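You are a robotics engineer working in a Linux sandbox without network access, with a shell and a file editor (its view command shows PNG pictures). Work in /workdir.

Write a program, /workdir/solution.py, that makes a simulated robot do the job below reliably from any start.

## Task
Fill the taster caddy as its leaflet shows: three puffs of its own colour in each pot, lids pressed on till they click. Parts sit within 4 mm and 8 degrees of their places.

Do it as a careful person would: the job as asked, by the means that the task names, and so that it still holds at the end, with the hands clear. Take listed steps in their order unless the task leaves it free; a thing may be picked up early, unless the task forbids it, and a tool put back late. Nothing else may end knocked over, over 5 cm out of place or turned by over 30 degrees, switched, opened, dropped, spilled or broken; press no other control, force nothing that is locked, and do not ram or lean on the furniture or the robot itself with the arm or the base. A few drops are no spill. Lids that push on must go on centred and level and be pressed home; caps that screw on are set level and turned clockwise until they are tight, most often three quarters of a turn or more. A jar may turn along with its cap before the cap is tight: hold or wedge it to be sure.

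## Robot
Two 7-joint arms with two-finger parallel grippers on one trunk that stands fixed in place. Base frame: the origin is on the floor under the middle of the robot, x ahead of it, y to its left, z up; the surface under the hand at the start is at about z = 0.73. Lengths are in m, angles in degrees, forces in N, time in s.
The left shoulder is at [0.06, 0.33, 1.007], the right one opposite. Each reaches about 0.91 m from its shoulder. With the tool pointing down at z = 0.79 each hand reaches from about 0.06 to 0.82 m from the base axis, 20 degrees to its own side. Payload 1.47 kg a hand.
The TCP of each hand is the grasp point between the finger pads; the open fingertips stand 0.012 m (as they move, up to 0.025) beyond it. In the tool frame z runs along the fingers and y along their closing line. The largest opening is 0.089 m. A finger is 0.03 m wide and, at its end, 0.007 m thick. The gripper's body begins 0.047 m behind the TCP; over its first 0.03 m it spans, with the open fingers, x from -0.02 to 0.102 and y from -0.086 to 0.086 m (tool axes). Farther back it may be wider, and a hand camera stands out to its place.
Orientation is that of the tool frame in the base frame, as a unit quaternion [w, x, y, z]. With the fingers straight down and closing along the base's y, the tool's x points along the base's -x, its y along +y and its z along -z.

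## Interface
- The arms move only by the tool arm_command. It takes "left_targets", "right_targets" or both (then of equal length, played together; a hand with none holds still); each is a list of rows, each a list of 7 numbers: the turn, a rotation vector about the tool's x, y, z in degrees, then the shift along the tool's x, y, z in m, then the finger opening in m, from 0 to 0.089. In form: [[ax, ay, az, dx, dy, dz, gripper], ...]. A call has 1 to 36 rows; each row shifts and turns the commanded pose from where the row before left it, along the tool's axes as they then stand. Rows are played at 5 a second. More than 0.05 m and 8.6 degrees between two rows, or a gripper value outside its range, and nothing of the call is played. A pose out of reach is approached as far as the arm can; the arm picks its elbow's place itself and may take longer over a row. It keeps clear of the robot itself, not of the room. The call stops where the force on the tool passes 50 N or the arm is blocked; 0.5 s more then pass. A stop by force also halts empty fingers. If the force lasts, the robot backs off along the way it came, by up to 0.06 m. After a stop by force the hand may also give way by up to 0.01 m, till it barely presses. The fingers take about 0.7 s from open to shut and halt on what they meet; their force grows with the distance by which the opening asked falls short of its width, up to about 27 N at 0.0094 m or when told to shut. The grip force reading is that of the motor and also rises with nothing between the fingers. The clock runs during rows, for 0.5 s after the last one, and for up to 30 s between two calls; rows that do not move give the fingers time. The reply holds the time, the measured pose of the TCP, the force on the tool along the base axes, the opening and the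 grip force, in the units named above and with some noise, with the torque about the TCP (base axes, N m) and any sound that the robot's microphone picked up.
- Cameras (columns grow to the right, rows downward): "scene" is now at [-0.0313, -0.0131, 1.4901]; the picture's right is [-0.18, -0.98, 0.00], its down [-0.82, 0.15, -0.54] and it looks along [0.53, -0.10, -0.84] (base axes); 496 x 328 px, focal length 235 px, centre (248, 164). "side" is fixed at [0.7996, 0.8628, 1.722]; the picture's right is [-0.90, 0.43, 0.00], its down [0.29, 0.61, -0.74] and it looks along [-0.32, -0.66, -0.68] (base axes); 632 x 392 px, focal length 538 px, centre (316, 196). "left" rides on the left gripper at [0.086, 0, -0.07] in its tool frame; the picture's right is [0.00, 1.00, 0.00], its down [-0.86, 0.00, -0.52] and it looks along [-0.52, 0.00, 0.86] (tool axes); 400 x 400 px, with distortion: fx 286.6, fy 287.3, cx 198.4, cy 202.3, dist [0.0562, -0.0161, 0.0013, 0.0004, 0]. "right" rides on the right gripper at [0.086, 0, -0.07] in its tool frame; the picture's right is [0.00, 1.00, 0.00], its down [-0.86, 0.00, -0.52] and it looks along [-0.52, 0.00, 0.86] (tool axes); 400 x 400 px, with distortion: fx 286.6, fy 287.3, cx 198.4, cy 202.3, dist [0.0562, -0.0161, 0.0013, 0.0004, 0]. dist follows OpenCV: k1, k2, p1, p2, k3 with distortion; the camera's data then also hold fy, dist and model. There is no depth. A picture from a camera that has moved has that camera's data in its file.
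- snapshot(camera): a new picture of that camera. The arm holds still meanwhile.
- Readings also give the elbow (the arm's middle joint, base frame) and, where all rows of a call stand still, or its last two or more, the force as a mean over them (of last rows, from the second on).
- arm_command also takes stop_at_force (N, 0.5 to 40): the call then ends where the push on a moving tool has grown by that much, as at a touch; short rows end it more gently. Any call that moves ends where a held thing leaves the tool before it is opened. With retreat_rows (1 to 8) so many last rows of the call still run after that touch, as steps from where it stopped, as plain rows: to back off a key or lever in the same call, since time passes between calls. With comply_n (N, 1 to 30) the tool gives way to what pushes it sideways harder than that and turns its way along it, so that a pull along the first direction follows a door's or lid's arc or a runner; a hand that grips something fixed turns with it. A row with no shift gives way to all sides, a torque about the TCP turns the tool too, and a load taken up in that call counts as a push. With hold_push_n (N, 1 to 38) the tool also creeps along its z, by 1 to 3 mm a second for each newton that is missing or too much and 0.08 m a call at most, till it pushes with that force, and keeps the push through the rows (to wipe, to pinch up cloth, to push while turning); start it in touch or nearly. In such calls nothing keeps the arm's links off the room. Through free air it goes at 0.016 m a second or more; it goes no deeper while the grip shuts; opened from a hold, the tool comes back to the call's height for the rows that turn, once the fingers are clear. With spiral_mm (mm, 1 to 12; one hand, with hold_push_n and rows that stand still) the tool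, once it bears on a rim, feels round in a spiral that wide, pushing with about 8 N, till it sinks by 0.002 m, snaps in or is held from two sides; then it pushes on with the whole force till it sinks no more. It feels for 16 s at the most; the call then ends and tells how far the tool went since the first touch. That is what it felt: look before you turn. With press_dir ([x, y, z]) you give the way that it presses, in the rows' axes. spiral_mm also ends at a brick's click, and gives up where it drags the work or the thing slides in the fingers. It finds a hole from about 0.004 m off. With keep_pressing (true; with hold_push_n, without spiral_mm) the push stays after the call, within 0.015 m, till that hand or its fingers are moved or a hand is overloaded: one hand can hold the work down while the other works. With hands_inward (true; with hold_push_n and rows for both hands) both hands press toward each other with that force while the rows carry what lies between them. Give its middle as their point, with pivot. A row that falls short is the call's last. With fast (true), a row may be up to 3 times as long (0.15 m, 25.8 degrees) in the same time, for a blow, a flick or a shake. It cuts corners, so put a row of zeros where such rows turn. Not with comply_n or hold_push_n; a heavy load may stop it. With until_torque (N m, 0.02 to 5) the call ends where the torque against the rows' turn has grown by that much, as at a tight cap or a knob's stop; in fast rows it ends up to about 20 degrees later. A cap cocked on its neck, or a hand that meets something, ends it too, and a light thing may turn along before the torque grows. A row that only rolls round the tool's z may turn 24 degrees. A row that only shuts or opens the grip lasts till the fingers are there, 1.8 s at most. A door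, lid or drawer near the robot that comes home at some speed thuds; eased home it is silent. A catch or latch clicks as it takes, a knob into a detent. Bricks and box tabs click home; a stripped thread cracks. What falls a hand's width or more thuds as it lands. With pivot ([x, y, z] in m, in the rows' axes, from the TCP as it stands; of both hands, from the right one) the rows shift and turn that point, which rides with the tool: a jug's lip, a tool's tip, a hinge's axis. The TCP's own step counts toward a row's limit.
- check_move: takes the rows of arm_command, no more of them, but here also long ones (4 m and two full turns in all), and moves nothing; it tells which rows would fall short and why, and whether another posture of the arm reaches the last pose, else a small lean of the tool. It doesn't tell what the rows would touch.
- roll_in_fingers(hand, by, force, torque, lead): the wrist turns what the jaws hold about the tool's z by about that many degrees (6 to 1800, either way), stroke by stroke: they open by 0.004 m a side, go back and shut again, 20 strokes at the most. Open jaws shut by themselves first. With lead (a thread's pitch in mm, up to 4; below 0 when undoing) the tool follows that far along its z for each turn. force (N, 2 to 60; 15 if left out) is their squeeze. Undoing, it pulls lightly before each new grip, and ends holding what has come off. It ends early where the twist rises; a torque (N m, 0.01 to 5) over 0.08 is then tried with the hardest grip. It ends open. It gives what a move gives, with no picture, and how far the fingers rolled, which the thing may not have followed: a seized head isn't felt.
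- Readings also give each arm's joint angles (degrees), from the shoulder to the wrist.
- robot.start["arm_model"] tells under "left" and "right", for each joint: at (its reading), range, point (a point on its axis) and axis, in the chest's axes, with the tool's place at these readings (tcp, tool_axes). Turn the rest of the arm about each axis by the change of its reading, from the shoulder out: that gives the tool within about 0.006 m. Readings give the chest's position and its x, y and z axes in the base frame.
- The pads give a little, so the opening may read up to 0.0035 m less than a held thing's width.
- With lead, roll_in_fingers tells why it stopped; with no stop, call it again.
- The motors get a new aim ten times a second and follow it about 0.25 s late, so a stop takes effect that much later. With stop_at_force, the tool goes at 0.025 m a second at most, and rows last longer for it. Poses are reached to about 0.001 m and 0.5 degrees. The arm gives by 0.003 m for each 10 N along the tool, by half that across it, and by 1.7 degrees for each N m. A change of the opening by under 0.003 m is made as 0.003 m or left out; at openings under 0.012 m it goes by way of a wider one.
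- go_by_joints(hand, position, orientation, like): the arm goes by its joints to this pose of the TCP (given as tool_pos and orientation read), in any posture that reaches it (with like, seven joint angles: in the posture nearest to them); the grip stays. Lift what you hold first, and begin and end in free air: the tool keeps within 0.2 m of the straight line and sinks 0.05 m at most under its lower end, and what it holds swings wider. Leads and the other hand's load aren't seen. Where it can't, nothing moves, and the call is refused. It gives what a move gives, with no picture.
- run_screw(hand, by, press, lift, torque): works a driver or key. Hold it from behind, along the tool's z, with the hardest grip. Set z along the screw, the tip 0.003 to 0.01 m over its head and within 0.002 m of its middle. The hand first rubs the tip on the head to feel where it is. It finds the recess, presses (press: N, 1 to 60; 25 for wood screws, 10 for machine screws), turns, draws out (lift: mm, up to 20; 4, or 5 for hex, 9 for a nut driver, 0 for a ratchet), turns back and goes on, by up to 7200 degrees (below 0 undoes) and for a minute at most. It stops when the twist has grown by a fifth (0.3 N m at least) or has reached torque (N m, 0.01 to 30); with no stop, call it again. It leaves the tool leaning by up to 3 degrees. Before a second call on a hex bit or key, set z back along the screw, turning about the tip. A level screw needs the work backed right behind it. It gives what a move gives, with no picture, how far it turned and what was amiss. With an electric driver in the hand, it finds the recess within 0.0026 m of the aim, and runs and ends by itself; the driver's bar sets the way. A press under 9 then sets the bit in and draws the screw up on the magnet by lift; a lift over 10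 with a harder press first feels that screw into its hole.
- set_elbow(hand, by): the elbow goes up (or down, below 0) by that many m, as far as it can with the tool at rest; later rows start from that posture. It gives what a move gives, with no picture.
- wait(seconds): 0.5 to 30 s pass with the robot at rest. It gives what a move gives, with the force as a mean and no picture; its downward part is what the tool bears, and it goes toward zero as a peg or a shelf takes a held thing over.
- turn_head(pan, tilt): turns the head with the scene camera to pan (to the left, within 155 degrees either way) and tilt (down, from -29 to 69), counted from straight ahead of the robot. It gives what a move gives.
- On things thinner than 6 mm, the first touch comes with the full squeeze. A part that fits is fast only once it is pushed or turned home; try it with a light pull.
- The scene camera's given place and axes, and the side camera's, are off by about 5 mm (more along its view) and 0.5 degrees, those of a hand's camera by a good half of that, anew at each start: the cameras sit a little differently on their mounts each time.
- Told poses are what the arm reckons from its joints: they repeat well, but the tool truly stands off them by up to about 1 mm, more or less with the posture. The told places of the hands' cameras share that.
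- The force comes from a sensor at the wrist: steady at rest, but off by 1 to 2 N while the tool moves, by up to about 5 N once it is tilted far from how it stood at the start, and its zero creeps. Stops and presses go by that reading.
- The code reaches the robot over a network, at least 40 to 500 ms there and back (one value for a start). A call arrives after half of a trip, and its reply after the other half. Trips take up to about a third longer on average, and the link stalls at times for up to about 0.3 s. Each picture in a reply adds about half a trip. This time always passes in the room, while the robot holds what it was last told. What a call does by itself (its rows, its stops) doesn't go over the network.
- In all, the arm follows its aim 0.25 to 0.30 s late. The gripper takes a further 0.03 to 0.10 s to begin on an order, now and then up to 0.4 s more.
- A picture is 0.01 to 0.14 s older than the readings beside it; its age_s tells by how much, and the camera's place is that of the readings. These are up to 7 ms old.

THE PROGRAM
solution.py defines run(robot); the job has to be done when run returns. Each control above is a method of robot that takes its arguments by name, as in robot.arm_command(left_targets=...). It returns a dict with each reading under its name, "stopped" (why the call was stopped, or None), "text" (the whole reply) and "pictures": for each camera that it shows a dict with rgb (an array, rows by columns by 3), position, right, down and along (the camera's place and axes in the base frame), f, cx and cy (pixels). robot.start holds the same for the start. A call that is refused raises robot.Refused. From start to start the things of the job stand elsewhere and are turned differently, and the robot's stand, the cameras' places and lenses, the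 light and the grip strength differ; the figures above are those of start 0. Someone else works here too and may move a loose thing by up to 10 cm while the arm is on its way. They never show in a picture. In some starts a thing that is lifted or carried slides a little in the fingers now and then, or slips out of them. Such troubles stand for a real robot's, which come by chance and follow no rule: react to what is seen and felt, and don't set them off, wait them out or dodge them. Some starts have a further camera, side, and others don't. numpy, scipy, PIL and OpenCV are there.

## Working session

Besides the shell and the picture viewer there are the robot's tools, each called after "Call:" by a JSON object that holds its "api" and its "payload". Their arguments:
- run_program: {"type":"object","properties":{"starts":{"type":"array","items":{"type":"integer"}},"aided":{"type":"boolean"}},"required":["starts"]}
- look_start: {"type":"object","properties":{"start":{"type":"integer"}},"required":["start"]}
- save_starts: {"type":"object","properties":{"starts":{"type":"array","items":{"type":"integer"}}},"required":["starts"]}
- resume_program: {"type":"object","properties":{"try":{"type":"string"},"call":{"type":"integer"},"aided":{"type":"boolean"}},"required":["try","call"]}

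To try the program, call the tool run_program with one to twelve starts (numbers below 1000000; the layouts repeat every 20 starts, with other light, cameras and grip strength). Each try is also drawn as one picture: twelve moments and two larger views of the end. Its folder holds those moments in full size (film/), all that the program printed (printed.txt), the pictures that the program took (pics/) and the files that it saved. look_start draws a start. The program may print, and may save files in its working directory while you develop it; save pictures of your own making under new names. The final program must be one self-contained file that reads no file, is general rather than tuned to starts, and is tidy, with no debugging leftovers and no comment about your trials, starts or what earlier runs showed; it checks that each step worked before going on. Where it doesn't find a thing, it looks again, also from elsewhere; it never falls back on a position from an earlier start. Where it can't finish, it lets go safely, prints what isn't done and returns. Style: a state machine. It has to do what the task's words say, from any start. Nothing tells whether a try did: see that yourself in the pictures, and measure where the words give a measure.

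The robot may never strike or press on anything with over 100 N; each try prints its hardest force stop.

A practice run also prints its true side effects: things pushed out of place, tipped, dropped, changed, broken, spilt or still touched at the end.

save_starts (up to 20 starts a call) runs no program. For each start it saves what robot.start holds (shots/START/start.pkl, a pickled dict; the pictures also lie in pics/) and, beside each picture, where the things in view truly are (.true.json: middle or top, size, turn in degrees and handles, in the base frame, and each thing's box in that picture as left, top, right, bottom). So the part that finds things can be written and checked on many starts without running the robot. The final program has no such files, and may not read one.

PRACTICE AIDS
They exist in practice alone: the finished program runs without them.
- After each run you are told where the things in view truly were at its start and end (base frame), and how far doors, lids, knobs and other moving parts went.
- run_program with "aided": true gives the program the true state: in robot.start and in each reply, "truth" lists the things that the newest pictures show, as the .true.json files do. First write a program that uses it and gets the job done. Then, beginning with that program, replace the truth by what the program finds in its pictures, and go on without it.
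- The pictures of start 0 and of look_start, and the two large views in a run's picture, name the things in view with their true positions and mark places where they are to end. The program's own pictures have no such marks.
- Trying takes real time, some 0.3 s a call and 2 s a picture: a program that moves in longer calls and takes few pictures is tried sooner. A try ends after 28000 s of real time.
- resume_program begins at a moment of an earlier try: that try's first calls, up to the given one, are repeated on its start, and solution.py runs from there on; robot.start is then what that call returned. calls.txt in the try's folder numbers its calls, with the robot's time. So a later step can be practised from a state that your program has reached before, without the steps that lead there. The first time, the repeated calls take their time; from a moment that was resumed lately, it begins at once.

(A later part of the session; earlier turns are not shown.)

Call:
{"api": "run_program", "payload": {"starts": [41,42,43,45,47,49,12,13,14,16], "aided": true}}

```text
start 41: the program ran to its end; ended at 1129 s after 683 calls; force stops 0; side effects: none; picture: runs/029_start41/film.png
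truly, at the start (base frame, m): cheese pot middle [0.451, -0.245, 0.756], turned -147.0 degrees; cheese puff middle [0.59, 0.257, 0.75], turned 48.0 degrees; cheese puff middle [0.549, 0.205, 0.75], turned -173.0 degrees; cheese puff middle [0.617, 0.219, 0.75], turned 59.0 degrees; chilli pot middle [0.454, -0.445, 0.756], turned -28.0 degrees; chilli puff middle [0.581, 0.192, 0.75], turned 155.0 degrees; chilli puff middle [0.564, 0.147, 0.75], turned 119.0 degrees; chilli puff middle [0.622, 0.175, 0.75], turned -62.0 degrees; seaweed pot middle [0.553, -0.465, 0.756], turned 142.0 degrees; seaweed puff middle [0.651, 0.244, 0.75], turned 173.0 degrees; seaweed puff middle [0.671, 0.184, 0.75], turned 153.0 degrees; seaweed puff middle [0.63, 0.133, 0.75], turned -161.0 degrees; taster sign middle [0.724, -0.33, 0.773], turned -90.0 degrees; yellow pot lid middle [0.66, -0.291, 0.743], turned 50.0 degrees; red pot lid middle [0.781, -0.418, 0.742], turned -7.0 degrees; green pot lid middle [0.633, -0.445, 0.743], turned -90.0 degrees
truly, at the end (base frame, m): cheese pot middle [0.627, -0.004, 0.76], turned -122.0 degrees; cheese puff middle [0.59, 0.257, 0.75], turned 48.0 degrees; cheese puff middle [0.549, 0.205, 0.75], turned -173.0 degrees; cheese puff middle [0.617, 0.219, 0.75], turned 59.0 degrees; chilli pot middle [0.627, -0.08, 0.76], turned 7.0 degrees; chilli puff middle [0.581, 0.192, 0.75], turned 155.0 degrees; chilli puff middle [0.564, 0.147, 0.75], turned 119.0 degrees; chilli puff middle [0.622, 0.175, 0.75], turned -62.0 degrees; seaweed pot middle [0.626, -0.155, 0.76], turned -178.0 degrees; seaweed puff middle [0.651, 0.244, 0.75], turned 173.0 degrees; seaweed puff middle [0.672, 0.185, 0.75], turned 153.0 degrees; seaweed puff middle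 [0.63, 0.133, 0.75], turned -161.0 degrees; taster sign middle [0.681, -0.08, 0.777], turned 90.0 degrees; yellow pot lid middle [0.627, -0.004, 0.775], turned 50.0 degrees; red pot lid middle [0.627, -0.08, 0.775], turned 122.0 degrees; green pot lid middle [0.626, -0.155, 0.775], turned -58.0 degrees
16 of 16

start 42: the program ran to its end; ended at 923 s after 593 calls; force stops 0; side effects: none; picture: runs/029_start42/film.png
truly, at the start (base frame, m): cheese pot middle [0.667, -0.4, 0.756], turned 133.0 degrees; cheese puff middle [0.54, 0.357, 0.75], turned 48.0 degrees; cheese puff middle [0.499, 0.305, 0.75], turned -173.0 degrees; cheese puff middle [0.567, 0.319, 0.75], turned 59.0 degrees; chilli pot middle [0.42, 0.014, 0.756], turned 56.0 degrees; chilli puff middle [0.531, 0.292, 0.75], turned 155.0 degrees; chilli puff middle [0.514, 0.247, 0.75], turned 119.0 degrees; chilli puff middle [0.572, 0.275, 0.75], turned -62.0 degrees; seaweed pot middle [0.475, -0.27, 0.756], turned 60.0 degrees; seaweed puff middle [0.601, 0.344, 0.75], turned 173.0 degrees; seaweed puff middle [0.621, 0.285, 0.75], turned 153.0 degrees; seaweed puff middle [0.58, 0.233, 0.75], turned -161.0 degrees; taster sign middle [0.674, -0.23, 0.773], turned -90.0 degrees; yellow pot lid middle [0.651, -0.147, 0.743], turned -1.0 degrees; red pot lid middle [0.399, -0.092, 0.743], turned -115.0 degrees; green pot lid middle [0.53, -0.367, 0.743], turned 132.0 degrees
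truly, at the end (base frame, m): cheese pot middle [0.575, 0.096, 0.76], turned -176.0 degrees; cheese puff middle [0.54, 0.357, 0.75], turned 48.0 degrees; cheese puff middle [0.499, 0.305, 0.75], turned -173.0 degrees; cheese puff middle [0.567, 0.319, 0.75], turned 59.0 degrees; chilli pot middle [0.575, 0.02, 0.76], turned 46.0 degrees; chilli puff middle [0.531, 0.292, 0.75], turned 155.0 degrees; chilli puff middle [0.514, 0.247, 0.75], turned 119.0 degrees; chilli puff middle [0.572, 0.275, 0.75], turned -62.0 degrees; seaweed pot middle [0.575, -0.055, 0.76], turned 83.0 degrees; seaweed puff middle [0.601, 0.344, 0.75], turned 173.0 degrees; seaweed puff middle [0.622, 0.285, 0.75], turned 153.0 degrees; seaweed puff middle [0.58, 0.233, 0.75], turned -161.0 degrees; taster sign middle [0.631, -0.121, 0.752], turned -90.0 degrees; yellow pot lid middle [0.575, 0.096, 0.775], turned 19.0 degrees; red pot lid middle [0.575, 0.02, 0.775], turned -124.0 degrees; green pot lid middle [0.575, -0.055, 0.775], turned 163.0 degrees
15 of 16

start 43: the program ran to its end; ended at 764 s after 473 calls; force stops 0; side effects: none; picture: runs/029_start43/film.png
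truly, at the start (base frame, m): cheese pot middle [0.303, -0.138, 0.756], turned 70.0 degrees; cheese puff middle [0.44, 0.457, 0.75], turned 48.0 degrees; cheese puff middle [0.399, 0.405, 0.75], turned -173.0 degrees; cheese puff middle [0.467, 0.419, 0.75], turned 59.0 degrees; chilli pot middle [0.596, -0.208, 0.756], turned 99.0 degrees; chilli puff middle [0.431, 0.392, 0.75], turned 155.0 degrees; chilli puff middle [0.414, 0.347, 0.75], turned 119.0 degrees; chilli puff middle [0.472, 0.375, 0.75], turned -62.0 degrees; seaweed pot middle [0.401, -0.195, 0.756], turned 93.0 degrees; seaweed puff middle [0.501, 0.444, 0.75], turned 173.0 degrees; seaweed puff middle [0.522, 0.385, 0.75], turned 153.0 degrees; seaweed puff middle [0.48, 0.333, 0.75], turned -161.0 degrees; taster sign middle [0.574, -0.13, 0.773], turned -90.0 degrees; yellow pot lid middle [0.424, -0.083, 0.743], turned -11.0 degrees; red pot lid middle [0.52, -0.145, 0.743], turned -174.0 degrees; green pot lid middle [0.483, -0.245, 0.743], turned -90.0 degrees
truly, at the end (base frame, m): cheese pot middle [0.475, 0.197, 0.76], turned 80.0 degrees; cheese puff middle [0.44, 0.457, 0.75], turned 48.0 degrees; cheese puff middle [0.399, 0.405, 0.75], turned -173.0 degrees; cheese puff middle [0.467, 0.419, 0.75], turned 59.0 degrees; chilli pot middle [0.475, 0.12, 0.76], turned 118.0 degrees; chilli puff middle [0.431, 0.392, 0.75], turned 155.0 degrees; chilli puff middle [0.414, 0.347, 0.75], turned 119.0 degrees; chilli puff middle [0.472, 0.375, 0.75], turned -62.0 degrees; seaweed pot middle [0.475, 0.044, 0.76], turned 104.0 degrees; seaweed puff middle [0.501, 0.444, 0.75], turned 173.0 degrees; seaweed puff middle [0.522, 0.385, 0.75], turned 153.0 degrees; seaweed puff middle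 [0.48, 0.333, 0.75], turned -161.0 degrees; taster sign middle [0.532, 0.12, 0.777], turned -90.0 degrees; yellow pot lid middle [0.475, 0.197, 0.775], turned -11.0 degrees; red pot lid middle [0.475, 0.12, 0.775], turned 156.0 degrees; green pot lid middle [0.475, 0.044, 0.775], turned -70.0 degrees
16 of 16

start 45: the program ran to its end; ended at 853 s after 569 calls; force stops 0; side effects: none; picture: runs/029_start45/film.png
truly, at the start (base frame, m): cheese pot middle [0.311, -0.159, 0.756], turned 158.0 degrees; cheese puff middle [0.44, 0.457, 0.75], turned 48.0 degrees; cheese puff middle [0.399, 0.405, 0.75], turned -173.0 degrees; cheese puff middle [0.467, 0.419, 0.75], turned 59.0 degrees; chilli pot middle [0.402, -0.146, 0.756], turned -112.0 degrees; chilli puff middle [0.431, 0.392, 0.75], turned 155.0 degrees; chilli puff middle [0.414, 0.347, 0.75], turned 119.0 degrees; chilli puff middle [0.472, 0.375, 0.75], turned -62.0 degrees; seaweed pot middle [0.377, -0.266, 0.756], turned -109.0 degrees; seaweed puff middle [0.501, 0.444, 0.75], turned 173.0 degrees; seaweed puff middle [0.522, 0.385, 0.75], turned 153.0 degrees; seaweed puff middle [0.48, 0.333, 0.75], turned -161.0 degrees; taster sign middle [0.574, -0.13, 0.773], turned -90.0 degrees; yellow pot lid middle [0.632, -0.157, 0.741], turned -77.0 degrees; red pot lid middle [0.506, -0.162, 0.743], turned 111.0 degrees; green pot lid middle [0.483, -0.245, 0.743], turned -90.0 degrees
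truly, at the end (base frame, m): cheese pot middle [0.476, 0.198, 0.76], turned 180.0 degrees; cheese puff middle [0.44, 0.457, 0.75], turned 48.0 degrees; cheese puff middle [0.399, 0.405, 0.75], turned -173.0 degrees; cheese puff middle [0.467, 0.419, 0.75], turned 59.0 degrees; chilli pot middle [0.475, 0.121, 0.76], turned -101.0 degrees; chilli puff middle [0.431, 0.392, 0.75], turned 155.0 degrees; chilli puff middle [0.414, 0.347, 0.75], turned 119.0 degrees; chilli puff middle [0.472, 0.375, 0.75], turned -62.0 degrees; seaweed pot middle [0.476, 0.044, 0.76], turned -79.0 degrees; seaweed puff middle [0.501, 0.444, 0.75], turned 173.0 degrees; seaweed puff middle [0.522, 0.385, 0.75], turned 153.0 degrees; seaweed puff middle [0.48, 0.333, 0.75], turned -161.0 degrees; taster sign middle [0.533, 0.12, 0.777], turned -90.0 degrees; yellow pot lid middle [0.476, 0.198, 0.775], turned -56.0 degrees; red pot lid middle [0.475, 0.121, 0.775], turned 91.0 degrees; green pot lid middle [0.476, 0.044, 0.775], turned -70.0 degrees
16 of 16

start 47: the program ran to its end; ended at 1221 s after 750 calls; force stops 0; side effects: none; picture: runs/029_start47/film.png
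truly, at the start (base frame, m): cheese pot middle [0.23, 0.096, 0.753], turned 84.0 degrees; cheese puff middle [0.39, 0.407, 0.75], turned 49.0 degrees; cheese puff middle [0.349, 0.355, 0.75], turned -173.0 degrees; cheese puff middle [0.417, 0.369, 0.75], turned 59.0 degrees; chilli pot middle [0.279, -0.132, 0.756], turned 39.0 degrees; chilli puff middle [0.381, 0.342, 0.75], turned 155.0 degrees; chilli puff middle [0.364, 0.297, 0.75], turned 119.0 degrees; chilli puff middle [0.422, 0.325, 0.75], turned -62.0 degrees; seaweed pot middle [0.362, -0.283, 0.756], turned 178.0 degrees; seaweed puff middle [0.451, 0.394, 0.75], turned 173.0 degrees; seaweed puff middle [0.471, 0.335, 0.75], turned 153.0 degrees; seaweed puff middle [0.43, 0.283, 0.75], turned -161.0 degrees; taster sign middle [0.524, -0.18, 0.773], turned -90.0 degrees; yellow pot lid middle [0.256, -0.014, 0.743], turned -62.0 degrees; red pot lid middle [0.433, -0.205, 0.743], turned -90.0 degrees; green pot lid middle [0.433, -0.295, 0.743], turned -90.0 degrees
truly, at the end (base frame, m): cheese pot middle [0.426, 0.148, 0.76], turned 113.0 degrees; cheese puff middle [0.39, 0.407, 0.75], turned 49.0 degrees; cheese puff middle [0.349, 0.355, 0.75], turned -173.0 degrees; cheese puff middle [0.417, 0.369, 0.75], turned 59.0 degrees; chilli pot middle [0.426, 0.072, 0.76], turned 29.0 degrees; chilli puff middle [0.381, 0.342, 0.75], turned 155.0 degrees; chilli puff middle [0.364, 0.297, 0.75], turned 119.0 degrees; chilli puff middle [0.422, 0.325, 0.75], turned -62.0 degrees; seaweed pot middle [0.426, -0.004, 0.76], turned -162.0 degrees; seaweed puff middle [0.451, 0.394, 0.75], turned 173.0 degrees; seaweed puff middle [0.471, 0.335, 0.75], turned 153.0 degrees; seaweed puff middle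 [0.43, 0.283, 0.75], turned -161.0 degrees; taster sign middle [0.484, 0.071, 0.777], turned -90.0 degrees; yellow pot lid middle [0.426, 0.148, 0.775], turned -52.0 degrees; red pot lid middle [0.426, 0.072, 0.775], turned -79.0 degrees; green pot lid middle [0.426, -0.004, 0.775], turned -70.0 degrees
16 of 16

start 49: the program ran to its end; ended at 717 s after 468 calls; force stops 0; side effects: none; picture: runs/029_start49/film.png
truly, at the start (base frame, m): cheese pot middle [0.324, -0.472, 0.753], turned -108.0 degrees; cheese puff middle [0.44, 0.307, 0.75], turned 48.0 degrees; cheese puff middle [0.399, 0.255, 0.75], turned -173.0 degrees; cheese puff middle [0.467, 0.269, 0.75], turned 59.0 degrees; chilli pot middle [0.554, -0.366, 0.756], turned 2.0 degrees; chilli puff middle [0.431, 0.242, 0.75], turned 155.0 degrees; chilli puff middle [0.414, 0.197, 0.75], turned 119.0 degrees; chilli puff middle [0.472, 0.225, 0.75], turned -62.0 degrees; seaweed pot middle [0.364, -0.386, 0.756], turned -142.0 degrees; seaweed puff middle [0.501, 0.294, 0.75], turned 173.0 degrees; seaweed puff middle [0.521, 0.235, 0.75], turned 153.0 degrees; seaweed puff middle [0.48, 0.183, 0.75], turned -161.0 degrees; taster sign middle [0.574, -0.28, 0.773], turned -90.0 degrees; yellow pot lid middle [0.334, -0.021, 0.743], turned 176.0 degrees; red pot lid middle [0.32, -0.301, 0.743], turned 93.0 degrees; green pot lid middle [0.483, -0.395, 0.743], turned -90.0 degrees
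truly, at the end (base frame, m): cheese pot middle [0.475, 0.046, 0.76], turned -40.0 degrees; cheese puff middle [0.44, 0.307, 0.75], turned 48.0 degrees; cheese puff middle [0.399, 0.255, 0.75], turned -173.0 degrees; cheese puff middle [0.467, 0.269, 0.75], turned 59.0 degrees; chilli pot middle [0.475, -0.03, 0.76], turned 32.0 degrees; chilli puff middle [0.431, 0.242, 0.75], turned 155.0 degrees; chilli puff middle [0.414, 0.197, 0.75], turned 119.0 degrees; chilli puff middle [0.472, 0.225, 0.75], turned -62.0 degrees; seaweed pot middle [0.475, -0.105, 0.76], turned -102.0 degrees; seaweed puff middle [0.501, 0.294, 0.75], turned 173.0 degrees; seaweed puff middle [0.521, 0.235, 0.75], turned 153.0 degrees; seaweed puff middle [0.48, 0.183, 0.75], turned -161.0 degrees; taster sign middle [0.592, -0.197, 0.739], turned -90.0 degrees; yellow pot lid middle [0.475, 0.046, 0.775], turned 166.0 degrees; red pot lid middle [0.475, -0.03, 0.775], turned 113.0 degrees; green pot lid middle [0.475, -0.105, 0.775], turned -49.0 degrees
15 of 16

start 12: the program ran to its end; ended at 934 s after 650 calls; force stops 0; side effects: none; picture: runs/029_start12/film.png
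truly, at the start (base frame, m): cheese pot middle [0.405, -0.24, 0.756], turned -143.0 degrees; cheese puff middle [0.49, 0.307, 0.75], turned 48.0 degrees; cheese puff middle [0.449, 0.255, 0.75], turned -173.0 degrees; cheese puff middle [0.517, 0.269, 0.75], turned 59.0 degrees; chilli pot middle [0.619, -0.44, 0.756], turned -166.0 degrees; chilli puff middle [0.481, 0.242, 0.75], turned 155.0 degrees; chilli puff middle [0.464, 0.197, 0.75], turned 119.0 degrees; chilli puff middle [0.522, 0.225, 0.75], turned -62.0 degrees; seaweed pot middle [0.422, -0.321, 0.756], turned 0.0 degrees; seaweed puff middle [0.551, 0.294, 0.75], turned 173.0 degrees; seaweed puff middle [0.571, 0.235, 0.75], turned 153.0 degrees; seaweed puff middle [0.53, 0.183, 0.75], turned -161.0 degrees; taster sign middle [0.624, -0.28, 0.773], turned -90.0 degrees; yellow pot lid middle [0.366, -0.019, 0.743], turned 159.0 degrees; red pot lid middle [0.375, -0.141, 0.743], turned -122.0 degrees; green pot lid middle [0.533, -0.395, 0.743], turned -90.0 degrees
truly, at the end (base frame, m): cheese pot middle [0.528, 0.047, 0.76], turned -113.0 degrees; cheese puff middle [0.49, 0.307, 0.75], turned 48.0 degrees; cheese puff middle [0.449, 0.255, 0.75], turned -173.0 degrees; cheese puff middle [0.517, 0.269, 0.75], turned 59.0 degrees; chilli pot middle [0.528, -0.03, 0.76], turned -124.0 degrees; chilli puff middle [0.481, 0.242, 0.75], turned 155.0 degrees; chilli puff middle [0.464, 0.197, 0.75], turned 119.0 degrees; chilli puff middle [0.522, 0.225, 0.75], turned -62.0 degrees; seaweed pot middle [0.526, -0.107, 0.76], turned 27.0 degrees; seaweed puff middle [0.551, 0.294, 0.75], turned 173.0 degrees; seaweed puff middle [0.572, 0.235, 0.75], turned 153.0 degrees; seaweed puff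 middle [0.53, 0.183, 0.75], turned -161.0 degrees; taster sign middle [0.583, -0.03, 0.777], turned 90.0 degrees; yellow pot lid middle [0.528, 0.047, 0.775], turned 140.0 degrees; red pot lid middle [0.528, -0.03, 0.775], turned -130.0 degrees; green pot lid middle [0.526, -0.107, 0.775], turned -58.0 degrees
16 of 16

start 13: the program ran to its end; ended at 812 s after 640 calls; force stops 0; side effects: none; picture: runs/029_start13/film.png
truly, at the start (base frame, m): cheese pot middle [0.271, -0.019, 0.756], turned -25.0 degrees; cheese puff middle [0.39, 0.307, 0.75], turned 48.0 degrees; cheese puff middle [0.349, 0.255, 0.75], turned -173.0 degrees; cheese puff middle [0.417, 0.269, 0.75], turned 59.0 degrees; chilli pot middle [0.306, -0.137, 0.756], turned 36.0 degrees; chilli puff middle [0.381, 0.242, 0.75], turned 155.0 degrees; chilli puff middle [0.364, 0.197, 0.75], turned 119.0 degrees; chilli puff middle [0.422, 0.225, 0.75], turned -62.0 degrees; seaweed pot middle [0.405, -0.324, 0.756], turned 81.0 degrees; seaweed puff middle [0.451, 0.294, 0.75], turned 173.0 degrees; seaweed puff middle [0.471, 0.235, 0.75], turned 153.0 degrees; seaweed puff middle [0.43, 0.183, 0.75], turned -161.0 degrees; taster sign middle [0.524, -0.28, 0.773], turned -90.0 degrees; yellow pot lid middle [0.297, -0.296, 0.743], turned 88.0 degrees; red pot lid middle [0.561, -0.179, 0.743], turned -72.0 degrees; green pot lid middle [0.433, -0.395, 0.743], turned -90.0 degrees
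truly, at the end (base frame, m): cheese pot middle [0.426, 0.046, 0.76], turned -5.0 degrees; cheese puff middle [0.39, 0.307, 0.75], turned 48.0 degrees; cheese puff middle [0.349, 0.255, 0.75], turned -173.0 degrees; cheese puff middle [0.417, 0.269, 0.75], turned 59.0 degrees; chilli pot middle [0.426, -0.03, 0.76], turned 26.0 degrees; chilli puff middle [0.381, 0.242, 0.75], turned 155.0 degrees; chilli puff middle [0.364, 0.197, 0.75], turned 119.0 degrees; chilli puff middle [0.422, 0.225, 0.75], turned -62.0 degrees; seaweed pot middle [0.425, -0.106, 0.76], turned 111.0 degrees; seaweed puff middle [0.451, 0.294, 0.75], turned 173.0 degrees; seaweed puff middle [0.472, 0.235, 0.75], turned 153.0 degrees; seaweed puff middle [0.43, 0.183, 0.75], turned -161.0 degrees; taster sign middle [0.481, -0.03, 0.777], turned -90.0 degrees; yellow pot lid middle [0.426, 0.046, 0.775], turned 135.0 degrees; red pot lid middle [0.426, -0.03, 0.775], turned -113.0 degrees; green pot lid middle [0.425, -0.106, 0.775], turned -50.0 degrees
16 of 16

start 14: the program ran to its end; ended at 1126 s after 654 calls; force stops 0; side effects: none; picture: runs/029_start14/film.png
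truly, at the start (base frame, m): cheese pot middle [0.554, -0.421, 0.754], turned 130.0 degrees; cheese puff middle [0.59, 0.357, 0.75], turned 48.0 degrees; cheese puff middle [0.549, 0.305, 0.75], turned -173.0 degrees; cheese puff middle [0.617, 0.319, 0.75], turned 59.0 degrees; chilli pot middle [0.437, -0.32, 0.755], turned 176.0 degrees; chilli puff middle [0.581, 0.292, 0.75], turned 155.0 degrees; chilli puff middle [0.564, 0.247, 0.75], turned 119.0 degrees; chilli puff middle [0.622, 0.275, 0.75], turned -62.0 degrees; seaweed pot middle [0.55, -0.323, 0.756], turned 85.0 degrees; seaweed puff middle [0.651, 0.344, 0.75], turned 173.0 degrees; seaweed puff middle [0.671, 0.284, 0.75], turned 153.0 degrees; seaweed puff middle [0.63, 0.233, 0.75], turned -161.0 degrees; taster sign middle [0.724, -0.23, 0.773], turned -90.0 degrees; yellow pot lid middle [0.454, -0.107, 0.743], turned -102.0 degrees; red pot lid middle [0.713, -0.368, 0.743], turned -166.0 degrees; green pot lid middle [0.633, -0.345, 0.743], turned -90.0 degrees
truly, at the end (base frame, m): cheese pot middle [0.627, 0.097, 0.76], turned -152.0 degrees; cheese puff middle [0.59, 0.357, 0.75], turned 48.0 degrees; cheese puff middle [0.549, 0.305, 0.75], turned -173.0 degrees; cheese puff middle [0.617, 0.319, 0.75], turned 59.0 degrees; chilli pot middle [0.627, 0.019, 0.76], turned -155.0 degrees; chilli puff middle [0.581, 0.292, 0.75], turned 155.0 degrees; chilli puff middle [0.564, 0.247, 0.75], turned 119.0 degrees; chilli puff middle [0.622, 0.275, 0.75], turned -62.0 degrees; seaweed pot middle [0.625, -0.056, 0.76], turned 115.0 degrees; seaweed puff middle [0.651, 0.344, 0.75], turned 173.0 degrees; seaweed puff middle [0.672, 0.285, 0.75], turned 153.0 degrees; seaweed puff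 middle [0.63, 0.233, 0.75], turned -161.0 degrees; taster sign middle [0.595, 0.002, 0.777], turned 85.0 degrees; yellow pot lid middle [0.627, 0.097, 0.775], turned -72.0 degrees; red pot lid middle [0.627, 0.019, 0.775], turned -137.0 degrees; green pot lid middle [0.625, -0.056, 0.775], turned -61.0 degrees
15 of 16

start 16: the program ran to its end; ended at 837 s after 640 calls; force stops 0; side effects: none; picture: runs/029_start16/film.png
truly, at the start (base frame, m): cheese pot middle [0.659, 0.04, 0.756], turned -71.0 degrees; cheese puff middle [0.49, 0.457, 0.75], turned 48.0 degrees; cheese puff middle [0.449, 0.405, 0.75], turned -173.0 degrees; cheese puff middle [0.517, 0.419, 0.75], turned 59.0 degrees; chilli pot middle [0.452, -0.323, 0.753], turned 77.0 degrees; chilli puff middle [0.481, 0.392, 0.75], turned 155.0 degrees; chilli puff middle [0.464, 0.347, 0.75], turned 119.0 degrees; chilli puff middle [0.522, 0.375, 0.75], turned -62.0 degrees; seaweed pot middle [0.443, -0.21, 0.756], turned 103.0 degrees; seaweed puff middle [0.551, 0.444, 0.75], turned 173.0 degrees; seaweed puff middle [0.572, 0.385, 0.75], turned 153.0 degrees; seaweed puff middle [0.53, 0.333, 0.75], turned -161.0 degrees; taster sign middle [0.624, -0.13, 0.773], turned -90.0 degrees; yellow pot lid middle [0.423, -0.112, 0.743], turned -2.0 degrees; red pot lid middle [0.635, -0.251, 0.743], turned -27.0 degrees; green pot lid middle [0.533, -0.245, 0.743], turned -90.0 degrees
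truly, at the end (base frame, m): cheese pot middle [0.525, 0.195, 0.76], turned -63.0 degrees; cheese puff middle [0.49, 0.457, 0.75], turned 48.0 degrees; cheese puff middle [0.449, 0.405, 0.75], turned -173.0 degrees; cheese puff middle [0.517, 0.419, 0.75], turned 59.0 degrees; chilli pot middle [0.527, 0.118, 0.76], turned 153.0 degrees; chilli puff middle [0.481, 0.392, 0.75], turned 155.0 degrees; chilli puff middle [0.464, 0.347, 0.75], turned 119.0 degrees; chilli puff middle [0.522, 0.375, 0.75], turned -62.0 degrees; seaweed pot middle [0.525, 0.043, 0.76], turned 122.0 degrees; seaweed puff middle [0.551, 0.444, 0.75], turned 173.0 degrees; seaweed puff middle [0.572, 0.385, 0.75], turned 153.0 degrees; seaweed puff middle [0.53, 0.333, 0.75], turned -161.0 degrees; taster sign middle [0.582, 0.119, 0.777], turned 90.0 degrees; yellow pot lid middle [0.525, 0.195, 0.775], turned 9.0 degrees; red pot lid middle [0.527, 0.118, 0.775], turned -16.0 degrees; green pot lid middle [0.525, 0.043, 0.775], turned -70.0 degrees
16 of 16
```

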